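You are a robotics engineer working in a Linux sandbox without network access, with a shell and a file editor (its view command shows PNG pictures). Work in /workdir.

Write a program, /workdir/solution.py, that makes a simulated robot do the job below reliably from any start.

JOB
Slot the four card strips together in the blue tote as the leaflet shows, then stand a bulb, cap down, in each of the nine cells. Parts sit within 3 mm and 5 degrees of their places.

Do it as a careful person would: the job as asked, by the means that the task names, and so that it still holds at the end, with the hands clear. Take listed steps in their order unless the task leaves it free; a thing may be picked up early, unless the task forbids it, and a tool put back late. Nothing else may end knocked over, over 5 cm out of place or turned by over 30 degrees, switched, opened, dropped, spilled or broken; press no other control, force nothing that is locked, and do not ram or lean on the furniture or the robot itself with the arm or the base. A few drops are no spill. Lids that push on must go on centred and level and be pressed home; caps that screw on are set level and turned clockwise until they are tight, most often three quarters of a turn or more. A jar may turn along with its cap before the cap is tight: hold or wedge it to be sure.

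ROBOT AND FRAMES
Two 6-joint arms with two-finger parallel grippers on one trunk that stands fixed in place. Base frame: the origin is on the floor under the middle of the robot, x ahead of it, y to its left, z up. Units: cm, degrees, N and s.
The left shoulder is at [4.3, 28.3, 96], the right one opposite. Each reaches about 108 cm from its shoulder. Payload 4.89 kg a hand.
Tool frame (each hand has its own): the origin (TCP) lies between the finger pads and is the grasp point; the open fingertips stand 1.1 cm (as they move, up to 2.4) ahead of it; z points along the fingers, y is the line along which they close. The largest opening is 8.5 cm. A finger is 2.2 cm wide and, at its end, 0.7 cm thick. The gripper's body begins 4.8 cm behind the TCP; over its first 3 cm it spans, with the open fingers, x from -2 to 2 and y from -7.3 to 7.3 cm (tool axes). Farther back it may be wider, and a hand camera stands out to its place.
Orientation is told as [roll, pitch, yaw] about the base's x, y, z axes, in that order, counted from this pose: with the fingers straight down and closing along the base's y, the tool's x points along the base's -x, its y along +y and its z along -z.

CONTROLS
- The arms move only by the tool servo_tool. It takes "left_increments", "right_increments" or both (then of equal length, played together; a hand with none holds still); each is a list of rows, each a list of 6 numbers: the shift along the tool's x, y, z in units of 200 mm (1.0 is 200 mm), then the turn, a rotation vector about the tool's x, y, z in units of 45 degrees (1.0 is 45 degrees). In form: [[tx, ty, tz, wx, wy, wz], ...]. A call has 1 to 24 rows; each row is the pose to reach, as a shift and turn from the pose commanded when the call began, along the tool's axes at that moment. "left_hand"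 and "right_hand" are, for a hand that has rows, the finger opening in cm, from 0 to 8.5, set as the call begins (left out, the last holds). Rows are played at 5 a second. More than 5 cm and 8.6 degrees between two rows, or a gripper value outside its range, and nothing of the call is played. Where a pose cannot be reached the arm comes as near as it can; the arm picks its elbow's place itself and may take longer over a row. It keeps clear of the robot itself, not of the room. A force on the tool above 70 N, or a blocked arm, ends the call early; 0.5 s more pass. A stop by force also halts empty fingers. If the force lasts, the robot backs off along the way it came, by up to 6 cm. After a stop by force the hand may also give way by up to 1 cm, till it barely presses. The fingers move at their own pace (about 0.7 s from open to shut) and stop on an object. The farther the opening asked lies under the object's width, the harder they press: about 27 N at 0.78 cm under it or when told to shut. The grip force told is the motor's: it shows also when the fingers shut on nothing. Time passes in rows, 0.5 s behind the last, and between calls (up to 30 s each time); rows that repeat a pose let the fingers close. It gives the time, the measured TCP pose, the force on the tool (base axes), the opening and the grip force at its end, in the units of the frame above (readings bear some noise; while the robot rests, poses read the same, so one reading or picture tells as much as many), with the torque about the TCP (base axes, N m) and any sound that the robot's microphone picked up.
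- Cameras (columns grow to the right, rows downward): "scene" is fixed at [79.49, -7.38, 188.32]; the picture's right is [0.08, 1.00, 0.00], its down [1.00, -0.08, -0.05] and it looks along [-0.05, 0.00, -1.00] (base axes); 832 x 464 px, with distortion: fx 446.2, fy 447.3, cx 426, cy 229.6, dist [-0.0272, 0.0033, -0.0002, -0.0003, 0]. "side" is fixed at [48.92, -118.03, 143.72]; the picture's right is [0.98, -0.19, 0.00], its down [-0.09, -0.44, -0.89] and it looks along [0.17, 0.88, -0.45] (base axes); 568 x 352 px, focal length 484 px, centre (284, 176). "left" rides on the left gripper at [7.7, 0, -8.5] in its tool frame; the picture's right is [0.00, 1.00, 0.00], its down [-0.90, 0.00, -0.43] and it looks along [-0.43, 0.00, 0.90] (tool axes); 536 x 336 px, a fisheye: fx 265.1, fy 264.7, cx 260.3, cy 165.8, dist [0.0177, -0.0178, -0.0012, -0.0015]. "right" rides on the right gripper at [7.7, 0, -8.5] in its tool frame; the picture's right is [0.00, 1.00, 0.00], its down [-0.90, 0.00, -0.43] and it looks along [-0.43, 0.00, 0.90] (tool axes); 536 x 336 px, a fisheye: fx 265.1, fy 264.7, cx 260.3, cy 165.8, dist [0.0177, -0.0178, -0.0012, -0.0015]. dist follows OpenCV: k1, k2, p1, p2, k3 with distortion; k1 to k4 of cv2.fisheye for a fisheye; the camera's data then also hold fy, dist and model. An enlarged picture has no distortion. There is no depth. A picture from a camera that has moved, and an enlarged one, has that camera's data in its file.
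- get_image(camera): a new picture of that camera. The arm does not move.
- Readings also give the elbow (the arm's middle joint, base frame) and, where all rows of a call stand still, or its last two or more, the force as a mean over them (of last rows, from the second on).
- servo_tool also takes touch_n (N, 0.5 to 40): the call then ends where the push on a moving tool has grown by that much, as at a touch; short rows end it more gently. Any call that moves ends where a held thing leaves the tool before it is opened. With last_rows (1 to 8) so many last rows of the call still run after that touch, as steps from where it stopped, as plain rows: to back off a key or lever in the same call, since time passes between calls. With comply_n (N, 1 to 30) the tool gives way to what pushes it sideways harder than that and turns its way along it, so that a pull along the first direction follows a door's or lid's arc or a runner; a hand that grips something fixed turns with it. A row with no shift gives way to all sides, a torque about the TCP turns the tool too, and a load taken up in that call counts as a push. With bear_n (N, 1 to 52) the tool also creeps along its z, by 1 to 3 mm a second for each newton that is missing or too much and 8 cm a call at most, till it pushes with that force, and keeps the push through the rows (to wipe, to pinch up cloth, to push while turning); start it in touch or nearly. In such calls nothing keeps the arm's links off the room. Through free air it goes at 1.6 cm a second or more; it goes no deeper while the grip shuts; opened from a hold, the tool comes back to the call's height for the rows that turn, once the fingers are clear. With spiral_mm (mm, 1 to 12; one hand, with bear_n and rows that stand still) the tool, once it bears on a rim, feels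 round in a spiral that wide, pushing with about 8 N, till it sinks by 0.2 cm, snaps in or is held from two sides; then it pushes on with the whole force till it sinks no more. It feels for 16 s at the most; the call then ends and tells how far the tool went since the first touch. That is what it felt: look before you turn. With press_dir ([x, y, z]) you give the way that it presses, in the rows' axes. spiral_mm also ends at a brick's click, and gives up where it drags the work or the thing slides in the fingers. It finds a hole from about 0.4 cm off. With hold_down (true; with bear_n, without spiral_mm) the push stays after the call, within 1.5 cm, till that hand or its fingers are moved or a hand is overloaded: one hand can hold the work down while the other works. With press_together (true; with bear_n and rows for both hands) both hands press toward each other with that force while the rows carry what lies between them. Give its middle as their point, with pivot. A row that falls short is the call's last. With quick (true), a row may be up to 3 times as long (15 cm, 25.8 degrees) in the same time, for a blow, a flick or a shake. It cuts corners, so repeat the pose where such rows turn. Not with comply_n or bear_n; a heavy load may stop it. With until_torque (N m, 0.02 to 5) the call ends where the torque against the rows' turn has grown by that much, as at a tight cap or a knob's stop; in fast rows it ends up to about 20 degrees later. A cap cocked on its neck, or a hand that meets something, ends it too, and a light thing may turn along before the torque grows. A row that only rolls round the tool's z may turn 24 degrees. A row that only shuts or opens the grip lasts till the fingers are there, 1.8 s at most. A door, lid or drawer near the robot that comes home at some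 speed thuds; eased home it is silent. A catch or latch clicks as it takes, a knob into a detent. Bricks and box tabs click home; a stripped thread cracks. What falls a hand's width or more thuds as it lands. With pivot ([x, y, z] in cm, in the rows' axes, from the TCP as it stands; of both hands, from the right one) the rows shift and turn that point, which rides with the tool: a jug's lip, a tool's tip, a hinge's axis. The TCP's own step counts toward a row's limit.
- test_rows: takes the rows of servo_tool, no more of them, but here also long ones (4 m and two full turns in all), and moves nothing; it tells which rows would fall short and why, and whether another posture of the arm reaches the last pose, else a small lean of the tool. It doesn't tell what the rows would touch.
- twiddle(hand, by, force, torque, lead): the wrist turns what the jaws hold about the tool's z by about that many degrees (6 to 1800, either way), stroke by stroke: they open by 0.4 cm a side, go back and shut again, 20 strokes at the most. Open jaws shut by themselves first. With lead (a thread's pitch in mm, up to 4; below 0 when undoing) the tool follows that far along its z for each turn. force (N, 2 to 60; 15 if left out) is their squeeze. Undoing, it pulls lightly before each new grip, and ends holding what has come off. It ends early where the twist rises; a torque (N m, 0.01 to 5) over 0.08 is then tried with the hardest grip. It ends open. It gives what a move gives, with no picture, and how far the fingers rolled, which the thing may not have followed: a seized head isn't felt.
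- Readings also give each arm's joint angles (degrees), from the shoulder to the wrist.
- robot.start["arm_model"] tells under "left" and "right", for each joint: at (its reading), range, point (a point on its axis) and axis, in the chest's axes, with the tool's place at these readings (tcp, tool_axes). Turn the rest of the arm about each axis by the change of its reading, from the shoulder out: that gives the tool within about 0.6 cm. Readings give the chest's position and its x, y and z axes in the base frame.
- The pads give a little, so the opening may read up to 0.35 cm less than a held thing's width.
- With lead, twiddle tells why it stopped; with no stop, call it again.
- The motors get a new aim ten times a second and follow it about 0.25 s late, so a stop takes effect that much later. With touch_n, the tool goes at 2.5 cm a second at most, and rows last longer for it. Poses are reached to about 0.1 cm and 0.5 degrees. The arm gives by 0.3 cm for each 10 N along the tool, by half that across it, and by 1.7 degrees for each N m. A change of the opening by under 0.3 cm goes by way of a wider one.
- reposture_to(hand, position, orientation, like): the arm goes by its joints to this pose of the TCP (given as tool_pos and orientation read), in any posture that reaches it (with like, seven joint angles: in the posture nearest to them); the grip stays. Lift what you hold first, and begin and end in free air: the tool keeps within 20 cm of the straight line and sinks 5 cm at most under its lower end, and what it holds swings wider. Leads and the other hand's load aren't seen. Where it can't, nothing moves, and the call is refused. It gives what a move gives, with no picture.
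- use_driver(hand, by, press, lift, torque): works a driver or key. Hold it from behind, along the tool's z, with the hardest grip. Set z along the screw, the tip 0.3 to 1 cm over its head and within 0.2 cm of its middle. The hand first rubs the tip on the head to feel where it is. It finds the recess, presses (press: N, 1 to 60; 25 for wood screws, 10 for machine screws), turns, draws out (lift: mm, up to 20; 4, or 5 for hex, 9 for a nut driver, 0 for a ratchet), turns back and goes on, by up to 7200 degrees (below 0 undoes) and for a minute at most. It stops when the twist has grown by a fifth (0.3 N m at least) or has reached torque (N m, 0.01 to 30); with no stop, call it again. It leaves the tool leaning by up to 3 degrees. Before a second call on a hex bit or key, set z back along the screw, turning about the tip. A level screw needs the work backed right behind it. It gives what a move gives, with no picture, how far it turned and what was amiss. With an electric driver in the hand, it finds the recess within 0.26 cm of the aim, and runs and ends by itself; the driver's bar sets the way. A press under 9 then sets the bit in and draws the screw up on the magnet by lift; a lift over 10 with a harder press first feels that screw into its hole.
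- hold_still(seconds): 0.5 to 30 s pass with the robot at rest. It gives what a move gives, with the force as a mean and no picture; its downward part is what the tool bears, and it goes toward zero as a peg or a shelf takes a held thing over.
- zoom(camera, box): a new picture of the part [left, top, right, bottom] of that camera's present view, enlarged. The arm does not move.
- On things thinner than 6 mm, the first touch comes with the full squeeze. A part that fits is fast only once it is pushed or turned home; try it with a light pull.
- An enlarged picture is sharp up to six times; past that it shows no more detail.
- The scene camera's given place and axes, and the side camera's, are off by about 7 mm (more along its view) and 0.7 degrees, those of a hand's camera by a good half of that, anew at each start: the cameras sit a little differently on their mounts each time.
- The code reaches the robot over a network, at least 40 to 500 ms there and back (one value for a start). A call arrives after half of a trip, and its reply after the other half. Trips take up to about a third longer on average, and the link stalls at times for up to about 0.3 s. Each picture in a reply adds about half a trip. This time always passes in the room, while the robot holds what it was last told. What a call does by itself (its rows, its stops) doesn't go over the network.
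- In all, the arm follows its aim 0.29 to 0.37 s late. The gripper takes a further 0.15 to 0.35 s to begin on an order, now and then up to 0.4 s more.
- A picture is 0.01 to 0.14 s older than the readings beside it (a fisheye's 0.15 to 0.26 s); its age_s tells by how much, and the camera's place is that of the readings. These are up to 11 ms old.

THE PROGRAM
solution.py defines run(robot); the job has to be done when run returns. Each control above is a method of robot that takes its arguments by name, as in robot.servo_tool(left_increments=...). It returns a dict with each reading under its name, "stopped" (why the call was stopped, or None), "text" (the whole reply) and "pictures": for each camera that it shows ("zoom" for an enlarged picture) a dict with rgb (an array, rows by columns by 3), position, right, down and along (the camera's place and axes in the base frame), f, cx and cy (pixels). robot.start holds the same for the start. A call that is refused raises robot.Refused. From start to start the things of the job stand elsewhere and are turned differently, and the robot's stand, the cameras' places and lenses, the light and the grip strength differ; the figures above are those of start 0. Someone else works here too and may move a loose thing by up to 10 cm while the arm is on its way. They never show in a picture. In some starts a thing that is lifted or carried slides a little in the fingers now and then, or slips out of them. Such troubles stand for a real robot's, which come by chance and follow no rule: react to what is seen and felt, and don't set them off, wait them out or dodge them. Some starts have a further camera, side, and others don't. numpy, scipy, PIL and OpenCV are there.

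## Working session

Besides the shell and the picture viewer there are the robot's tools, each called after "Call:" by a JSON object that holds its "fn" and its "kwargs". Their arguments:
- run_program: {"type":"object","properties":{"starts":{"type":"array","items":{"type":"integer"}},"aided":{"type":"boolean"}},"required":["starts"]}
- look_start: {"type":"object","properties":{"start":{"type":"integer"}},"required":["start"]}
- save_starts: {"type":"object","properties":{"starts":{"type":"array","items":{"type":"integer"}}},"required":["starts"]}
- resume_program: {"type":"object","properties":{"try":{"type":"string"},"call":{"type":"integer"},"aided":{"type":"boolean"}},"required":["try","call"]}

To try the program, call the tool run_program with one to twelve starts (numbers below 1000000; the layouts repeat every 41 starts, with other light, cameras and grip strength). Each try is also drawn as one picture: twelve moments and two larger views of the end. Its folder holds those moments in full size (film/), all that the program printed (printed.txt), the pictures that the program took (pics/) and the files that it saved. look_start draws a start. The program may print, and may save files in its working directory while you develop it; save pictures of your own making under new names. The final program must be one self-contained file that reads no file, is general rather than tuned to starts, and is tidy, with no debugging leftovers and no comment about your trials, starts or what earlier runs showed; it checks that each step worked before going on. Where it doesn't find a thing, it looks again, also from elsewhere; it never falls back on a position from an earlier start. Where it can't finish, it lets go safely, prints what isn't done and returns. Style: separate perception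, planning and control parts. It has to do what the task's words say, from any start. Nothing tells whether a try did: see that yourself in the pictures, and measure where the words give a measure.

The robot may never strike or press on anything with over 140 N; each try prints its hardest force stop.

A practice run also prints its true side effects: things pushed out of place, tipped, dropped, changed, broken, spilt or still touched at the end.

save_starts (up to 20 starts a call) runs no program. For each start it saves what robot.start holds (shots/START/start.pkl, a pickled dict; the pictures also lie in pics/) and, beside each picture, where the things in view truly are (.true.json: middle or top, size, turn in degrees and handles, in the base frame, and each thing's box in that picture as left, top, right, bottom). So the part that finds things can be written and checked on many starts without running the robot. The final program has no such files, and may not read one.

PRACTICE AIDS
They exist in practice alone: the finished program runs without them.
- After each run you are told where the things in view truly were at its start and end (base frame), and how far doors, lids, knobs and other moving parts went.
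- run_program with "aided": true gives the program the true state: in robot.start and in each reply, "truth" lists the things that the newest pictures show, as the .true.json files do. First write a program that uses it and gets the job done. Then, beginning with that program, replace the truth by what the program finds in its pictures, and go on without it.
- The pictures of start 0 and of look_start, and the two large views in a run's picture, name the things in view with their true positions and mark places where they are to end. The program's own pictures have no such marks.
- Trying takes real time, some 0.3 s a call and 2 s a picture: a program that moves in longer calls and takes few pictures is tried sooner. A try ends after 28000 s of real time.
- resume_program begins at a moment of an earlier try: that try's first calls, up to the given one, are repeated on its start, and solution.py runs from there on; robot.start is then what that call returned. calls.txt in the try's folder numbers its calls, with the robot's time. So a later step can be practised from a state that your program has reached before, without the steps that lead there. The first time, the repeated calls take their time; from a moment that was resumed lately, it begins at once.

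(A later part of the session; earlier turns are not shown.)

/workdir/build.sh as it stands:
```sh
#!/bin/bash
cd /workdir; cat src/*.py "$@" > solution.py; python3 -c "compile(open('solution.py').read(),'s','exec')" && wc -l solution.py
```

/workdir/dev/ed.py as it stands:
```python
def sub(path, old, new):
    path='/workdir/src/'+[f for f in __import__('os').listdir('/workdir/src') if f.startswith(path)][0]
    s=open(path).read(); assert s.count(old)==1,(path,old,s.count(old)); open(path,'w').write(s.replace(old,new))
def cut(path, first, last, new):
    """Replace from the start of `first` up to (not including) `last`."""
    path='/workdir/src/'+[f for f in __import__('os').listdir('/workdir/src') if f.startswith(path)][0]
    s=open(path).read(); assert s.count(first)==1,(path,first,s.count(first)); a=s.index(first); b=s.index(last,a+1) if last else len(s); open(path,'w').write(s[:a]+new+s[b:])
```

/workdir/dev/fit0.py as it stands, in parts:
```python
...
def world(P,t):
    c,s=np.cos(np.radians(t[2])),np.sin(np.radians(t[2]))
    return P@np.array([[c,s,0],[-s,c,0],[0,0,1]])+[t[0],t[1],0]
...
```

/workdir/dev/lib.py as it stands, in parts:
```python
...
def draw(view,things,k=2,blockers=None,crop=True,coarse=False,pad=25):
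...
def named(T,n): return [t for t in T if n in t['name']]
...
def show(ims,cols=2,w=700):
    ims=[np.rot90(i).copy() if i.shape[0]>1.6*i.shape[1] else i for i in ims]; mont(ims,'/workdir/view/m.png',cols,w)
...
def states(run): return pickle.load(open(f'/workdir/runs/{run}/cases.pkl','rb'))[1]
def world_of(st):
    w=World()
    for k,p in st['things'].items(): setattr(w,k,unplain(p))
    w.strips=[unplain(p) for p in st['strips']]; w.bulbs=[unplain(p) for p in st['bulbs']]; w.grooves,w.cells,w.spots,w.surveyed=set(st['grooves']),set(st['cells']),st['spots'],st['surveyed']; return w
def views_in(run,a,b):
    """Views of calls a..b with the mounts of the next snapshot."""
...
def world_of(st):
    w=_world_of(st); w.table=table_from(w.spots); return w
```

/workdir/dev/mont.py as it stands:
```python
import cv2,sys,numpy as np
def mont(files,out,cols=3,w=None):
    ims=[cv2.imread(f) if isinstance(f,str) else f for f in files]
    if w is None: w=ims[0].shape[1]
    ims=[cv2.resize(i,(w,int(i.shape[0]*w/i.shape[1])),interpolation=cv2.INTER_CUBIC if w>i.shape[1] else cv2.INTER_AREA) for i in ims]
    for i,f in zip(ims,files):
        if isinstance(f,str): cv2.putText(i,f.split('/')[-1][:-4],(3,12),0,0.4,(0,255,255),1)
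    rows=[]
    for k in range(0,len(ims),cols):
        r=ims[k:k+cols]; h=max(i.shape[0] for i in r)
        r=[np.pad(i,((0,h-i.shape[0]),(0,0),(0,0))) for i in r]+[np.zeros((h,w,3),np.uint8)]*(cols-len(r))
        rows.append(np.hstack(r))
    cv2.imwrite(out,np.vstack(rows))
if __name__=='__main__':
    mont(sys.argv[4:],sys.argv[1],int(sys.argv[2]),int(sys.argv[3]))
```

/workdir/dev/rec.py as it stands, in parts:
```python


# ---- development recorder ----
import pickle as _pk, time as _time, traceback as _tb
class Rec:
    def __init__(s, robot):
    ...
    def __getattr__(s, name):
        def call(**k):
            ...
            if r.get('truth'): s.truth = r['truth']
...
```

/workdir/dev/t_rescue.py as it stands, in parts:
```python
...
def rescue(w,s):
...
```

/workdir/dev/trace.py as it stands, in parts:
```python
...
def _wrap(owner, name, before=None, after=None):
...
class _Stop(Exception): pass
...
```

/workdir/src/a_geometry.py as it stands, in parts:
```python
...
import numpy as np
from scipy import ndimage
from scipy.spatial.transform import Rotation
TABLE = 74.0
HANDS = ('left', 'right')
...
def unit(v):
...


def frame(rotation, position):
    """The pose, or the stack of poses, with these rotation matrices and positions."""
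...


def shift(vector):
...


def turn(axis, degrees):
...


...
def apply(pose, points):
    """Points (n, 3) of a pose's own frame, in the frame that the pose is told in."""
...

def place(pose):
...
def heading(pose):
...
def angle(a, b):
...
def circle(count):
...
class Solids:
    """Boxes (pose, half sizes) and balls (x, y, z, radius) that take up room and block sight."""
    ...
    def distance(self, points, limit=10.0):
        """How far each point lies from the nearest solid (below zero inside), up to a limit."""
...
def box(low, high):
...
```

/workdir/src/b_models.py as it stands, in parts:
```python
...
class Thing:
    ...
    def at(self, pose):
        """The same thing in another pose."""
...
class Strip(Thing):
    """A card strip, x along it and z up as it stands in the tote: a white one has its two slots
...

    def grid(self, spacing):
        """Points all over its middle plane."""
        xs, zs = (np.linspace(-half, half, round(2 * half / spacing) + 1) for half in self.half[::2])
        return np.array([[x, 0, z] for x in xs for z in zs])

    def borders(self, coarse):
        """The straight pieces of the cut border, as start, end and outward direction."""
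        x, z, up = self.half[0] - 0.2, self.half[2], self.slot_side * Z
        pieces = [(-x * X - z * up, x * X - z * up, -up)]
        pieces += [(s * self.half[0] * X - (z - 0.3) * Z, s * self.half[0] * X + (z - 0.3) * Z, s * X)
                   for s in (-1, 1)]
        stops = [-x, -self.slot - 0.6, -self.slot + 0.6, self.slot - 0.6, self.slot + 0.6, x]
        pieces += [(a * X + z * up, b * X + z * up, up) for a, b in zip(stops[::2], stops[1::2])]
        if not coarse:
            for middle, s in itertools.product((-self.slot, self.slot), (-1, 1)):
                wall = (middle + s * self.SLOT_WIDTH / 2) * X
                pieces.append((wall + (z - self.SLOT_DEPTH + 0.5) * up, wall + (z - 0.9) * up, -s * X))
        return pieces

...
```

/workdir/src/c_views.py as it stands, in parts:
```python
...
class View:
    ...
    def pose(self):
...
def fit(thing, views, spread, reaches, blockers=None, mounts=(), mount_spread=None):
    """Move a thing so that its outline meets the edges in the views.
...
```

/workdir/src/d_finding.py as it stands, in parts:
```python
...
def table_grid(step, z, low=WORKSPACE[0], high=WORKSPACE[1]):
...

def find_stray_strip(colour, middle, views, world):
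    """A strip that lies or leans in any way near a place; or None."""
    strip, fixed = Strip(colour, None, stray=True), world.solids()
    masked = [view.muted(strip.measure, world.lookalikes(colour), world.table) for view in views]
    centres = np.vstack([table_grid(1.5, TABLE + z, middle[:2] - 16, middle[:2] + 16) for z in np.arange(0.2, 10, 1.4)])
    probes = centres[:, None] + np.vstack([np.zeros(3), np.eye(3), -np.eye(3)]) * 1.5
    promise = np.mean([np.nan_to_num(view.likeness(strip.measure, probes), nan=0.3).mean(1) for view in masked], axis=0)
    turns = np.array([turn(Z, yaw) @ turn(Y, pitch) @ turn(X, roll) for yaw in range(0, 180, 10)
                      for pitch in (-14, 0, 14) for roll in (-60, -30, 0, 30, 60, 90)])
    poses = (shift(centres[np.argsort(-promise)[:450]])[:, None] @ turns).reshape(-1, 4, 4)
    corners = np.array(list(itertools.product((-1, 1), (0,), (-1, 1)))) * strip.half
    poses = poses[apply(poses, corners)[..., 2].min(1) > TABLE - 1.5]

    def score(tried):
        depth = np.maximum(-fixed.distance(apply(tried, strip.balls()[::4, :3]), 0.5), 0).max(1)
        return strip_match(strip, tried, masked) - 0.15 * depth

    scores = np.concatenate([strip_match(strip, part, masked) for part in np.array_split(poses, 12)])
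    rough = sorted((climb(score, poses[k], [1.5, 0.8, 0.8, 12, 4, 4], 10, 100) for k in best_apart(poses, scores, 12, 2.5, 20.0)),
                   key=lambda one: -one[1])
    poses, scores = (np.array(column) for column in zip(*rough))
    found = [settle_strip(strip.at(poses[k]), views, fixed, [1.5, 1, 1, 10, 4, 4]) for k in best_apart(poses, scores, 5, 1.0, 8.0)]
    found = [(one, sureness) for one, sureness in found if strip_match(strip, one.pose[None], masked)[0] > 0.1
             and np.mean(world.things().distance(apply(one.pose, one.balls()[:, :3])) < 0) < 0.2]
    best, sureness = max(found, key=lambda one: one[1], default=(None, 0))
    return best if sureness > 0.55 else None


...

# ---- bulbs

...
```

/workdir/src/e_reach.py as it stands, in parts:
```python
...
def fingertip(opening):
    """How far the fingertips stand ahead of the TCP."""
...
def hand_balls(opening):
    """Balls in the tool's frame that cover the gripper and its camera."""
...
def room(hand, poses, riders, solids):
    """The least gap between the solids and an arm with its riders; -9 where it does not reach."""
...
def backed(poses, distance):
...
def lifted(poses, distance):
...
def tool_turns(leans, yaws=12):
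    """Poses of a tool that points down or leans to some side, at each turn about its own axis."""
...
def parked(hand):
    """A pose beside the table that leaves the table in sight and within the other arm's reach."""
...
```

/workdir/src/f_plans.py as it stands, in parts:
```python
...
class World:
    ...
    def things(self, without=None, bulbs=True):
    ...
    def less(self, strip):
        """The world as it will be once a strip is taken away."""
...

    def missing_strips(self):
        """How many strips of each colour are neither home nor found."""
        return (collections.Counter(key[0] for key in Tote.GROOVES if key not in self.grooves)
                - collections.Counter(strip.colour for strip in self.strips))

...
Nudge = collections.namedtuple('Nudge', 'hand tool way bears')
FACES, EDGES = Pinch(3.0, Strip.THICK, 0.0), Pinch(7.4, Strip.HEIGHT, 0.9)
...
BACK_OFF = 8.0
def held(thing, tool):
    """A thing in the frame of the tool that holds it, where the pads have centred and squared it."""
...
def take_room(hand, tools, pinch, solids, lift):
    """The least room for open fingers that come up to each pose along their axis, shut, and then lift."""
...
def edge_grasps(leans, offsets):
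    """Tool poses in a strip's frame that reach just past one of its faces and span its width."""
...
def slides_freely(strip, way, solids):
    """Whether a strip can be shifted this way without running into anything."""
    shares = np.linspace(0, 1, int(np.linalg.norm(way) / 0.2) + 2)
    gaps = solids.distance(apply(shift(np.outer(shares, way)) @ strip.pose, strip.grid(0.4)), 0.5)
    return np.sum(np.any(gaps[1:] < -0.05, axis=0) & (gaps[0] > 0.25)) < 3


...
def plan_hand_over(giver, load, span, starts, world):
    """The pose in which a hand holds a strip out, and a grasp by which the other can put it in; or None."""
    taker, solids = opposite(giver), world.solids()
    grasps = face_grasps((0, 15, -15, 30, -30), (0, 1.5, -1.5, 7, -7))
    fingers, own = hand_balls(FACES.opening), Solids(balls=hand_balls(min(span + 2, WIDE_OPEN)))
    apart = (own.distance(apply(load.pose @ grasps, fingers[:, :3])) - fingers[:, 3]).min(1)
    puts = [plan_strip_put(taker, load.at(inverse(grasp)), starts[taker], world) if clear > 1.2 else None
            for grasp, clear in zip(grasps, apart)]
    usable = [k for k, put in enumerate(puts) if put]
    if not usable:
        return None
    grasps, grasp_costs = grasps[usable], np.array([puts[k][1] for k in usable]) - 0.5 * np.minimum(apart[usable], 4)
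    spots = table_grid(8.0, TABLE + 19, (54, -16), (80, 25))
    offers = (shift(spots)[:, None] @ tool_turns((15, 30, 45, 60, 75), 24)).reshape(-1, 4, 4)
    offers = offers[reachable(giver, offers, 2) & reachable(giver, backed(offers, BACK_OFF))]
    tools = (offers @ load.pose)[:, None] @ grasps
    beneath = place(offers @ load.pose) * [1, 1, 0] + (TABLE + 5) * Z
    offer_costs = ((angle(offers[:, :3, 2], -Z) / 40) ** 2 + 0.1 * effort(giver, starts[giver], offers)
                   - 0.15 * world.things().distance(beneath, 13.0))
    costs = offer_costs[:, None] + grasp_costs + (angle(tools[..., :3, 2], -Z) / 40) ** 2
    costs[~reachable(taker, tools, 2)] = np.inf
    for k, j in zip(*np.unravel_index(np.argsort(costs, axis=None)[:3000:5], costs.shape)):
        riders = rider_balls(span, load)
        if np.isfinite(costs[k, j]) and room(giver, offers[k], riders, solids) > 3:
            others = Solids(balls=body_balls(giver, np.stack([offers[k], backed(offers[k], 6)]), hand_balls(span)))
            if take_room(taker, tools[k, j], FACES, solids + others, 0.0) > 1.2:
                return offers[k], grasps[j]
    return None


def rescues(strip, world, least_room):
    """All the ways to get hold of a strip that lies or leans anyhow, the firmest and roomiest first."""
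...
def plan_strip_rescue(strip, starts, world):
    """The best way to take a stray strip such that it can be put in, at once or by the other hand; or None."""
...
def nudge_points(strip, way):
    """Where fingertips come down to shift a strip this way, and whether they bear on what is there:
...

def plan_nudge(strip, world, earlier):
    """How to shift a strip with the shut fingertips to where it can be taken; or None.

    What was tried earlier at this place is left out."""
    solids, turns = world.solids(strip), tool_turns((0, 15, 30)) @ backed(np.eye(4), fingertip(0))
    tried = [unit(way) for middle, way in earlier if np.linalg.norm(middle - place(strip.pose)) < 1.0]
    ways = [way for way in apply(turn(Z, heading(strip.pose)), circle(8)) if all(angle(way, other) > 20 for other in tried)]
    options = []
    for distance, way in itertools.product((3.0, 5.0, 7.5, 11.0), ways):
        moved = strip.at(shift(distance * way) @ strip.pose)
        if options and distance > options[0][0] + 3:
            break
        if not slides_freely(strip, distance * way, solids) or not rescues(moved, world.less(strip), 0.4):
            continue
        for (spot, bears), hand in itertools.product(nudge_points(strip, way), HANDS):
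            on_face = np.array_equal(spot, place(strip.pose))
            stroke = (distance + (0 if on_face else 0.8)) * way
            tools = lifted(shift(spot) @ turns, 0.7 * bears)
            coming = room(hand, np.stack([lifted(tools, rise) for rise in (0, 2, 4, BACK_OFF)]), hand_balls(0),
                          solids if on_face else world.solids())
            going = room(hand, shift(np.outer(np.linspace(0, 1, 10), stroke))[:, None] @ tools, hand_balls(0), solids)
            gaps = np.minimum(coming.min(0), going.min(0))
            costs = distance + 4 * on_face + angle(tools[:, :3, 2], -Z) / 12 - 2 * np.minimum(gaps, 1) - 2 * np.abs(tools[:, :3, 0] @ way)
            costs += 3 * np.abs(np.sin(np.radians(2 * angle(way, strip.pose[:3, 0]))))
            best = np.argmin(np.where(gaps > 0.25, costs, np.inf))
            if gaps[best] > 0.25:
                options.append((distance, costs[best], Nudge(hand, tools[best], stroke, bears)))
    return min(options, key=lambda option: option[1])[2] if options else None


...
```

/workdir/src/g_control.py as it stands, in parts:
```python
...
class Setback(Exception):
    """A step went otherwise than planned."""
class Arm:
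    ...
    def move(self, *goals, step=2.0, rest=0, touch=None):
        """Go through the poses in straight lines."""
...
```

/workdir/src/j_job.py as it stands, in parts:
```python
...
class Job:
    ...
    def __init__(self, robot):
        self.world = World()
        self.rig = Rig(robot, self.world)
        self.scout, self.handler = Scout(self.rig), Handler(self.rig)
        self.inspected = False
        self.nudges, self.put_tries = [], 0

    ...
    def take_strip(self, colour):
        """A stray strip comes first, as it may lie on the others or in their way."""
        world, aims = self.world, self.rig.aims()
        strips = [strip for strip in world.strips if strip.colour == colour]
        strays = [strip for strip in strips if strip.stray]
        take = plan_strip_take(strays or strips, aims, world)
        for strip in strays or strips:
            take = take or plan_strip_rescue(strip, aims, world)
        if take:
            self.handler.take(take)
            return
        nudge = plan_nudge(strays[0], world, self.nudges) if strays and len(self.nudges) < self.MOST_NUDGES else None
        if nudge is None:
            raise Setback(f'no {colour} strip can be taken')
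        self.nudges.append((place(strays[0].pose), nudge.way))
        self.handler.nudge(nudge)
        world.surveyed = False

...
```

```bash
cat /tmp/bash_jobs.1000/4ad88ab81da1/std*; cd /workdir/dev; python3 - <<'E'
from lib import *
S=states('013_start36'); w=world_of([s for s in S if s['i']==268][0]); s=w.strips[0]
print(place(w.tote.pose),heading(w.tote.pose),place(w.holder.pose),heading(w.holder.pose),place(s.pose),s.pose[:3,:3])
solids=w.solids(s)
for way in apply(turn(Z, heading(s.pose)), circle(8)):
    print(way,[(slides_freely(s,d*way,solids),len(rescues(s.at(shift(d*way)@s.pose),w.less(s),0.4))) for d in (3,5,7.5,11)],[(np.round(p,1),b) for p,b in nudge_points(s,way)])
V,_=views_in('013_start36',255,268); show([draw(v,[s],2,pad=80) for v in V[-6:]],3,600)
E
```

```text
real	10m53.253s
user	17m46.329s
sys	0m13.057s
BAD 0_145 brown 0 [] 16s
BAD 0_195 brown 0 [] 15s
BAD 0_98 white 0 [] 17s
BAD 10_296 brown 0 [] 15s
BAD 10_346 brown 1 None 12s
BAD 1_263 brown 1 None 12s
BAD 24_214 brown 0 [] 14s
BAD 33_111 white 1 None 13s
BAD 33_240 white 0 [] 16s
63 of 72
[74.53  4.95 74.  ] 95.07407969523024 [72.3  33.71 74.  ] -31.999119927331417 [75.48 20.76 74.29] [[ 1.    0.01  0.09]
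 [ 0.09 -0.04 -1.  ]
 [-0.    1.   -0.04]]
[1.   0.09 0.  ] [(np.False_, 0), (np.False_, 0), (np.False_, 0), (np.False_, 0)] [(array([62.8, 19.6, 74. ]), True), (array([75.5, 20.8, 74.3]), True)]
[0.64 0.77 0.  ] [(np.False_, 0), (np.False_, 0), (np.False_, 0), (np.False_, 0)] [(array([70.1, 15.8, 74. ]), True), (array([75.5, 20.8, 74.3]), True)]
[-0.09  1.    0.  ] [(np.False_, 0), (np.False_, 0), (np.False_, 0), (np.False_, 0)] [(array([76.1, 15.8, 74. ]), True), (array([75.5, 20.8, 74.3]), True)]
[-0.77  0.64  0.  ] [(np.False_, 0), (np.False_, 0), (np.False_, 7), (np.False_, 9)] [(array([81.7, 16.8, 74. ]), True), (array([75.5, 20.8, 74.3]), True)]
[-1.   -0.09  0.  ] [(np.False_, 0), (np.False_, 0), (np.False_, 0), (np.False_, 0)] [(array([88.1, 21.9, 74. ]), True), (array([75.5, 20.8, 74.3]), True)]
[-0.64 -0.77  0.  ] [(np.False_, 0), (np.False_, 0), (np.False_, 0), (np.False_, 0)] [(array([80.9, 25.8, 74. ]), True), (array([75.5, 20.8, 74.3]), True)]
[ 0.09 -1.    0.  ] [(np.False_, 0), (np.False_, 0), (np.False_, 0), (np.False_, 0)] [(array([74.8, 25.7, 74. ]), True), (array([75.5, 20.8, 74.3]), True)]
[ 0.77 -0.64  0.  ] [(np.False_, 0), (np.False_, 0), (np.False_, 0), (np.False_, 0)] [(array([69.3, 24.7, 74. ]), True), (array([75.5, 20.8, 74.3]), True)]
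```

View /workdir/view/m.png

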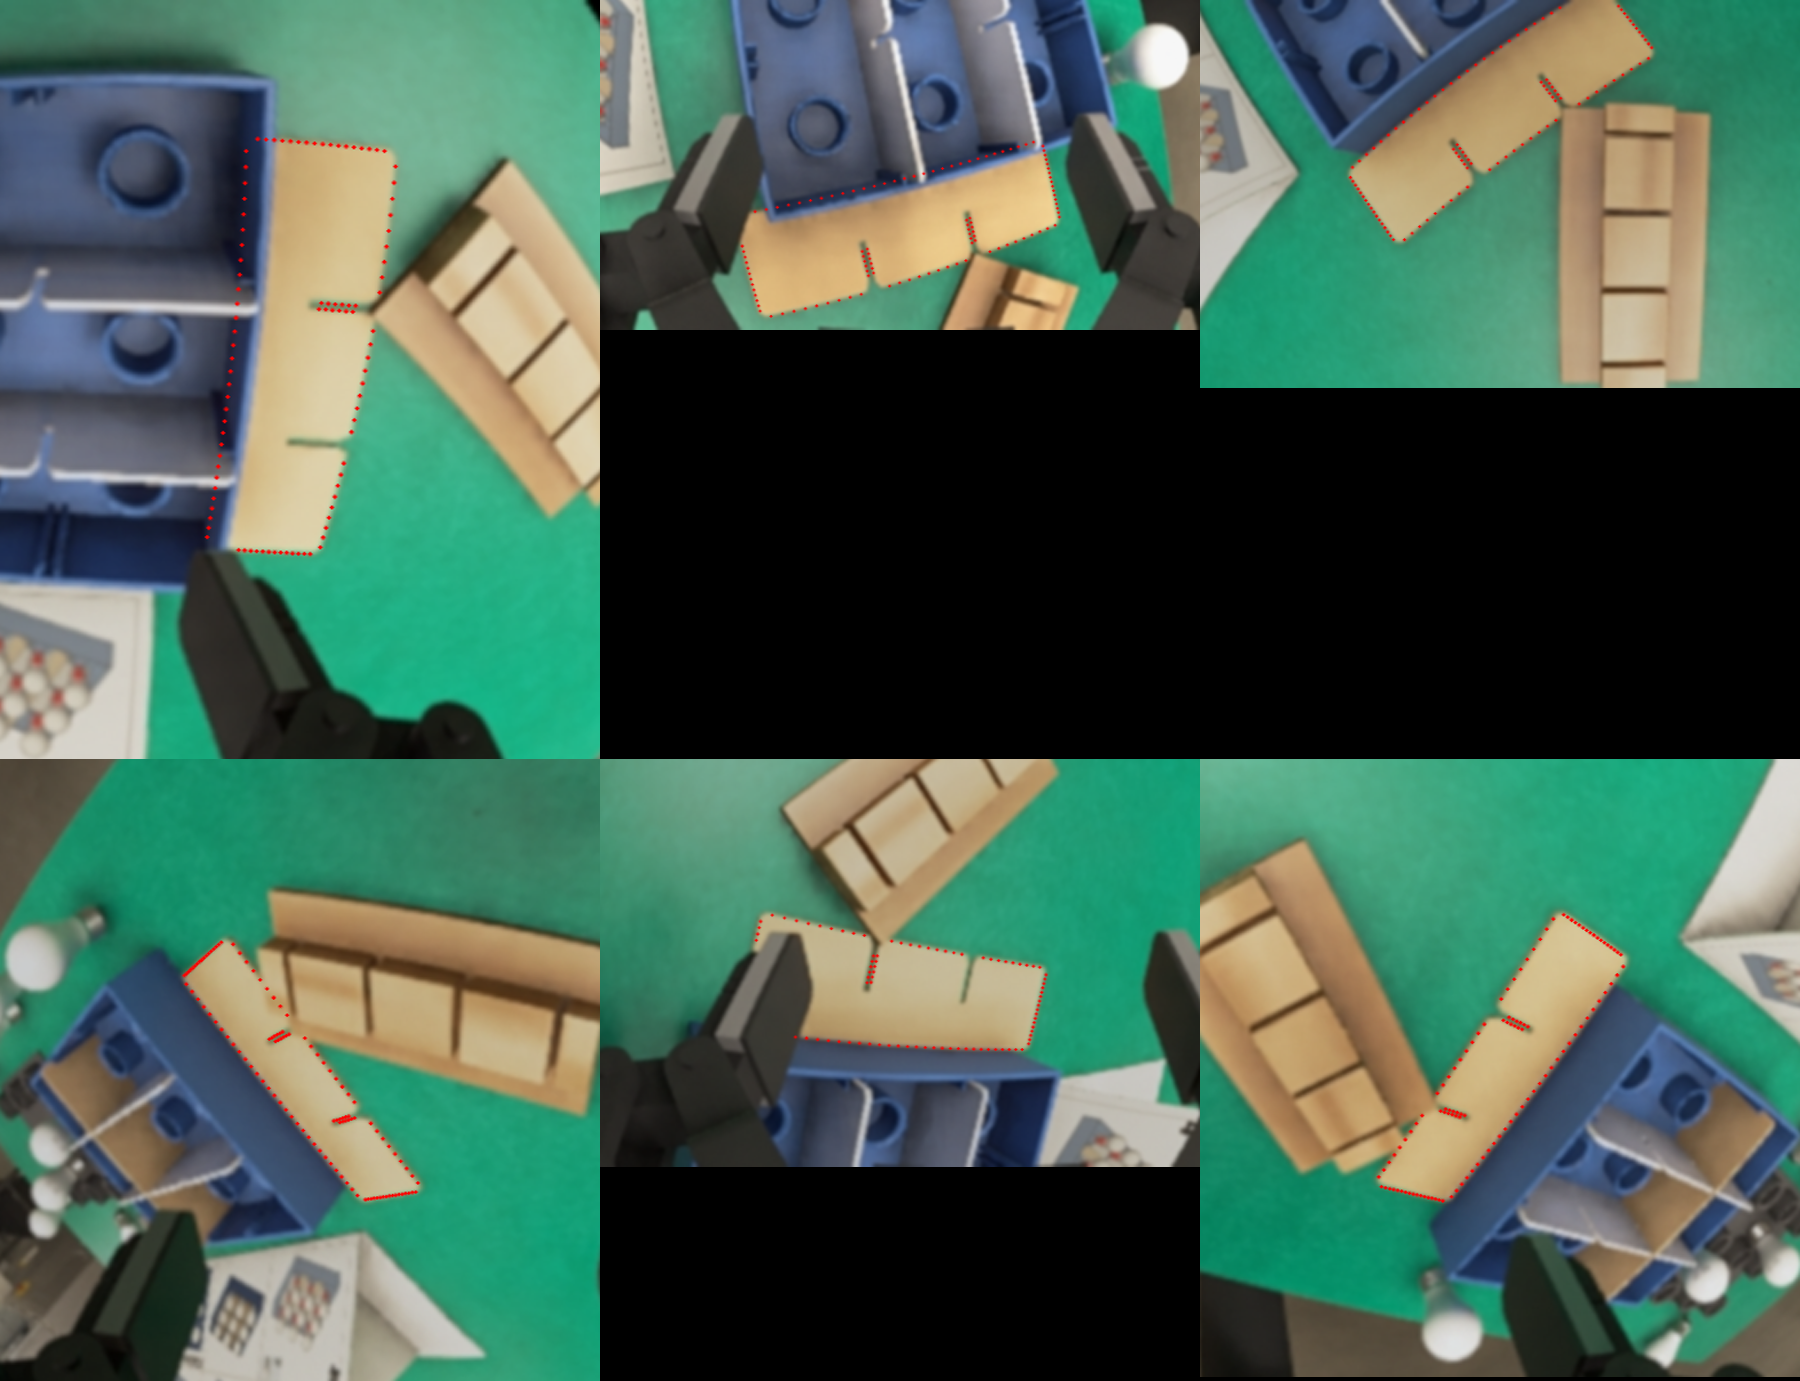

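```bash
cd /workdir/dev; python3 - <<'E'
from ed import *
cut('b_','    def grid(self, spacing):','    def borders(','''    def grid(self, spacing, inset=0.0):
        """Points all over its middle plane."""
        xs, zs = (np.linspace(-half, half, round(2 * half / spacing) + 1) for half in self.half[::2] - inset)
        return np.array([[x, 0, z] for x in xs for z in zs])

''')
sub('f_',"strip.pose, strip.grid(0.4)), 0.5)","strip.pose, strip.grid(0.4, inset=0.4)), 0.5)")
E
python3 - <<'E'
from lib import *
S=states('013_start36'); w=world_of([s for s in S if s['i']==268][0]); s=w.strips[0]
solids=w.solids(s); print(w.table[:,0].min(), [place(b.pose) for b in w.bulbs if place(b.pose)[1]>-5])
for way in apply(turn(Z, heading(s.pose)), circle(2)):
    for d in (3,5,7.5,11):
        m=s.at(shift(d*way)@s.pose); g=edge_grasps((0,),(10,-10)); T=m.pose@g; T=T[T[:,2,2]<-.2]
        print(way,d,slides_freely(s,d*way,solids),slides_freely(m,7*Z,solids),len(rescues(m,w.less(s),0.4)),take_room('left',T,EDGES,solids,6.),take_room('right',T,EDGES,solids,6.))
E
```

```text
50.0 [array([55.43, -3.47, 80.35]), array([57.21, 11.93, 80.35])]
[1.   0.09 0.  ] 3 False True 0 [ 0.37  0.37 -1.15 -1.15] [-9.   -9.   -1.15 -1.15]
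[1.   0.09 0.  ] 5 False True 0 [-0.15 -0.15 -1.11 -1.11] [-9.   -9.   -1.11 -1.11]
[1.   0.09 0.  ] 7.5 False True 0 [-1.74 -9.   -0.12 -0.12] [-9.   -9.   -0.12 -0.12]
[1.   0.09 0.  ] 11 False True 0 [-9.   -9.   -0.95 -0.95] [-9. -9. -9. -9.]
[-1.   -0.09  0.  ] 3 False True 0 [-0.18 -0.18 -0.81 -0.81] [-9.   -9.   -0.81 -0.81]
[-1.   -0.09  0.  ] 5 False True 0 [-0.12 -0.12 -0.81 -0.81] [-9.   -9.   -0.81 -0.81]
[-1.   -0.09  0.  ] 7.5 False True 0 [-1.06 -1.06 -2.47 -2.47] [-9.   -9.   -2.47 -2.47]
[-1.   -0.09  0.  ] 11 False True 0 [-0.12 -0.12 -2.11 -2.11] [-9.   -9.   -2.11 -2.11]
```

```bash
cd /workdir/dev; python3 - <<'E'
from lib import *
S=states('013_start36'); w=world_of([s for s in S if s['i']==268][0]); s=w.strips[0]
V,_=views_in('013_start36',255,268); print(named(V[-1].truth,'holder'),named(V[-1].truth,'tote'))
P=apply(s.pose,s.grid(.4))
for n,t in (('holder',w.holder),('tote',w.tote)): print(n,t.solids().distance(P).min())
way=-s.pose[:3,0]*[1,1,0]
for d in (1,2,3,5): print(d,[t.solids().distance(apply(shift(d*way)@s.pose,s.grid(.4,.4))).min() for t in (w.holder,w.tote)])
m=s.at(shift(11*way)@s.pose); g=edge_grasps((0,),(-10,)); T=m.pose@g; T=T[T[:,2,2]<-.2]
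for k,t in [('tote',w.tote.solids()),('holder',w.holder.solids()),('bulbs',Solids(balls=np.vstack([b.solids().balls for b in w.bulbs]))),('table',Solids([box([42, -150, 60], [200, 150, TABLE])]))]: print(k,take_room('left',T,EDGES,t,6.))
show([draw(v,[w.holder],2,pad=30) for v in V[-6:]],3,500)
E
```

```text
[{'name': 'strip holder', 'centre': [72.4, 34.0, 75.3], 'size': [19.0, 10.0, 2.6], 'yaw': -122.0, 'tilt': 0, 'foot_top_z': [74.0, 76.6]}] [{'name': 'divider tote', 'centre': [74.4, 4.9, 76.8], 'size': [24.8, 23.0, 5.6], 'yaw': -85.0, 'tilt': 0, 'foot_top_z': [74.0, 79.6]}]
holder -0.37027475128925524
tote -0.0337788490127158
1 [np.float64(-0.10357893490108694), np.float64(0.3658224936348106)]
2 [np.float64(-0.21791089239717465), np.float64(0.3657166168274329)]
3 [np.float64(-0.10357893490008507), np.float64(0.36561074002005584)]
5 [np.float64(-0.10357893489909209), np.float64(0.3656107400380328)]
tote [3. 3.]
holder [3. 3.]
bulbs [-2.11 -2.11]
table [0.41 0.41]
```

```bash
cd /workdir/dev; python3 - <<'E'
from ed import *
sub('f_',"strip.grid(0.4, inset=0.4)), 0.5)","strip.grid(0.4, inset=0.7)), 0.5)")
cut('f_','def plan_nudge(','# ---- bulbs','''def plan_stroke(strip, way, distance, world):
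    """How the shut fingertips shift a strip this far in a direction; or None."""
    solids, turns = world.solids(strip), tool_turns((0, 15, 30)) @ backed(np.eye(4), fingertip(0))
    options = []
    for (spot, bears), hand in itertools.product(nudge_points(strip, way), HANDS):
        on_face = np.array_equal(spot, place(strip.pose))
        stroke = (distance + (0 if on_face else 0.8)) * way
        tools = lifted(shift(spot) @ turns, 0.7 * bears)
        coming = np.stack([lifted(tools, rise) for rise in (0, 2, 4, BACK_OFF)])
        going = shift(np.outer(np.linspace(0, 1, 10), stroke))[:, None] @ tools
        gaps = np.minimum(room(hand, coming, hand_balls(0), solids if on_face else world.solids()).min(0),
                          room(hand, going, hand_balls(0), solids).min(0))
        costs = (4 * on_face + angle(tools[:, :3, 2], -Z) / 12 - 2 * np.minimum(gaps, 1)
                 - 2 * np.abs(tools[:, :3, 0] @ way))
        options += [(costs[k], Nudge(hand, tools[k], stroke, bears)) for k in np.flatnonzero(gaps > 0.25)]
    return min(options, key=lambda option: option[0])[1] if options else None


def plan_nudge(strip, world, earlier):
    """How to shift a strip to where it can be taken, or else to where it has more room; or None.

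    What was tried earlier at this place is left out."""
    rest = world.less(strip)
    tried = [way for middle, way in earlier if np.linalg.norm(middle - place(strip.pose)) < 1.0]
    ways = [way for way in apply(turn(Z, heading(strip.pose)), circle(8))
            if all(angle(way, other) > 20 for other in tried)]

    def clearance(one):
        return rest.things().distance(apply(one.pose, one.grid(2.0)), 6.0).mean()

    options = []
    for distance, way in itertools.product((3.0, 5.0, 7.5, 11.0, 15.0), ways):
        moved = strip.at(shift(distance * way) @ strip.pose)
        if world.from_edge(place(moved.pose)) > 5 and slides_freely(strip, distance * way, rest.solids()):
            slant = 3 * np.abs(np.sin(np.radians(2 * angle(way, strip.pose[:3, 0]))))
            if rescues(moved, rest, 0.3):
                options.append((distance + slant, way, distance))
            elif clearance(moved) > clearance(strip) + 0.2:
                options.append((99 - clearance(moved), way, distance))
    options.sort(key=lambda option: option[0])
    return next(filter(None, (plan_stroke(strip, way, distance, world) for _, way, distance in options)), None)


''')
sub('f_','''    def missing_strips(self):''','''    def from_edge(self, points):
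        """How far within the table's edges points lie, up to 9 cm."""
        return 9 - spatial.cKDTree(self.spots[:, :2]).query(points[..., :2])[0]

    def missing_strips(self):''')
sub('a_','from scipy import ndimage','from scipy import ndimage, spatial')
sub('f_',"spots = table_grid(8.0, TABLE + 19, (54, -16), (80, 25))","spots = table_grid(8.0, TABLE + 19, (56, -16), (89, 25))")
sub('f_',"""                   - 0.15 * world.things().distance(beneath, 13.0))""","""                   - 0.15 * world.things().distance(beneath, 13.0) - 0.6 * np.minimum(world.from_edge(beneath), 7.5))""")
sub('d_','''    best, sureness = max(found, key=lambda one: one[1], default=(None, 0))
    return best if sureness > 0.55 else None
''','''    best, sureness = max(found, key=lambda one: one[1], default=(None, 0))
    return laid_flat(best, views, fixed) if sureness > 0.55 else None
''')
sub('d_','''def find_stray_strip(''','''def laid_flat(strip, views, blockers):
    """A strip that very nearly lies flat on the table does so exactly."""
    if apply(strip.pose, strip.grid(3.0))[:, 2].max() < TABLE + 0.7:
        face = strip.pose[:3, 1] * np.sign(strip.pose[2, 1])
        level = turn(unit(np.cross(face, Z)), angle(face, Z)) @ strip.pose
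        strip.pose = frame(level[:3, :3], [*place(strip.pose)[:2], TABLE + Strip.THICK / 2])
        fit(strip, views, [0.3, 0, 0.3, 0, 1, 0], (0.3, 0.15), blockers)
    return strip


def find_stray_strip(''')
E
python3 - <<'E'
from t_rescue import *
S=states('013_start36'); w=world_of([s for s in S if s['i']==268][0]); s=w.strips[0]
V,_=views_in('013_start36',255,268); laid_flat(s,V[-4:],w.solids(s)); print(place(s.pose),rescue(w,s))
for run,i in (('013_start36',247),('013_start24',74),('013_start1',162),('013_start36',51)):
    S=states(run); w=world_of([s for s in S if s['i']==i][0]); s=[x for x in w.strips if x.stray][0]; print(run,place(s.pose),rescue(w,s))
    take=plan_strip_rescue(s,{h:parked(h) for h in HANDS},w)
    if take:
        tool=s.pose@take.grasp; L=held(s,tool); r=plan_hand_over(take.hand,L,take.pinch.span,{**{h:parked(h) for h in HANDS},take.hand:tool},w.less(s)); print('  offer',place(r[0]),place(r[0]@L.pose),w.table[:,0].min(),place(w.tote.pose))
E
python3 t_rescue.py
```

```text
[75.48 20.76 74.15] ('nudge left [62.83 20.27 77.04] [3.79 0.34 0.  ] True tilt 15', 56)
013_start36 [73.02 19.33 76.84] ('nudge left [60.36 18.23 78.7 ] [5.78 0.5  0.  ] False tilt 0', 24)
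013_start24 [79.65 27.61 74.15] ('nudge left [79.1  27.93 77.2 ] [ 0.07 -3.    0.  ] True tilt 15', 45)
013_start1 [75.46 22.54 77.05] take left [10.   -0.88  0.  ] 7.4 tilt 42 4s
  offer [64.  0. 93.] [68.46 -8.97 92.38] 56.0 [75.56  7.28 74.  ]
013_start36 [75.34 20.27 81.02] take left [ 6.5  -0.88  0.  ] 7.4 tilt 19 3s
  offer [56. 24. 93.] [62.5  23.38 92.38] 50.0 [74.45  5.16 74.  ]
012_start33 [85.81 21.13 74.31] ('nudge left [79.76 16.87 77.04] [2.65 2.72 0.  ] True tilt 15', 17)
012_start1 [75.01 45.81 75.97] ('nudge left [75.85 41.45 79.63] [-0.72  3.73  0.  ] False tilt 0', 27)
012_start0 [73.44 25.32 79.03] take left [-9.24  0.    2.33] 3.0 tilt 32 2s
012_start10 [78.25 27.42 79.73] take left [-9.24  0.    2.33] 3.0 tilt 11 1s
```

```bash
cd /workdir/dev; python3 - <<'E'
from ed import *
cut('f_','''    def clearance(one):''','# ---- bulbs','''    def moved(way, distance):
        return strip.at(shift(distance * way) @ strip.pose)

    def clearance(one):
        return rest.things().distance(apply(one.pose, one.grid(2.0)), 6.0).mean()

    moves = [(way, distance) for distance in (3.0, 5.0, 7.5, 11.0, 15.0) for way in ways
             if world.from_edge(place(strip.pose) + distance * way) > 5
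             and slides_freely(strip, distance * way, rest.solids())]
    moves.sort(key=lambda move: move[1] + 3 * abs(np.sin(np.radians(2 * angle(move[0], strip.pose[:3, 0])))))
    freeing = (move for move in moves if rescues(moved(*move), rest, 0.3))
    roomier = sorted((move for move in moves if clearance(moved(*move)) > clearance(strip) + 0.2),
                     key=lambda move: -clearance(moved(*move)))
    return next(filter(None, (plan_stroke(strip, *move, world) for move in itertools.chain(freeing, roomier))), None)


''')
sub('j_',"""        strips = [strip for strip in world.strips if strip.colour == colour]
""","""        self.searched_again = bool(world.missing_strips()) and not self.searched_again
        if self.searched_again:
            raise Setback('a strip is missing')
        strips = [strip for strip in world.strips if strip.colour == colour]
""")
sub('j_',"self.inspected = False\n        self.nudges","self.inspected = self.searched_again = False\n        self.nudges")
E
cat >> trace.py <<'E'
_T0 = _time.time()
def _cap(job):
    if _time.time() - _T0 > 1800 and not isinstance(_REC[0].r, object.__class__) and type(_REC[0].r).__name__ != 'Tape': raise _Stop('real time cap')
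_wrap(Job, 'step', before=_cap)
E
sed -i 's/ and not isinstance(_REC\[0\].r, object.__class__)//' trace.py; cat final.py; cd ..; ./build.sh dev/rec.py dev/trace.py; df -h /workdir | tail -1; du -sh runs
```

```text
"""End state against the tote, from the last truth of an aided try."""
from lib import *
def final(run):
    log=calls(run); T={}
    last=[r['truth'] for n,k,r,_ in log if r.get('truth') and len(named(r['truth'],'pearl'))>=9 and named(r['truth'],'tote')][-1]
    t=named(last,'tote')[0]; tote=Tote(standing(*t['centre'][:2],t['yaw'])); out=[]
    for b in named(last,'pearl'):
        d=min((np.array(b['centre'])-place(tote.seat(c))+1.97*Z for c in Tote.CELLS),key=np.linalg.norm); out.append(f"{np.linalg.norm(d):.2f}/{b['tilt']}")
    print(run,' '.join(out))
for r in sys.argv[1:]: final(r)
2488 solution.py
/dev/vda        252G  3.9G   78G   5% /
1.8G	runs
```

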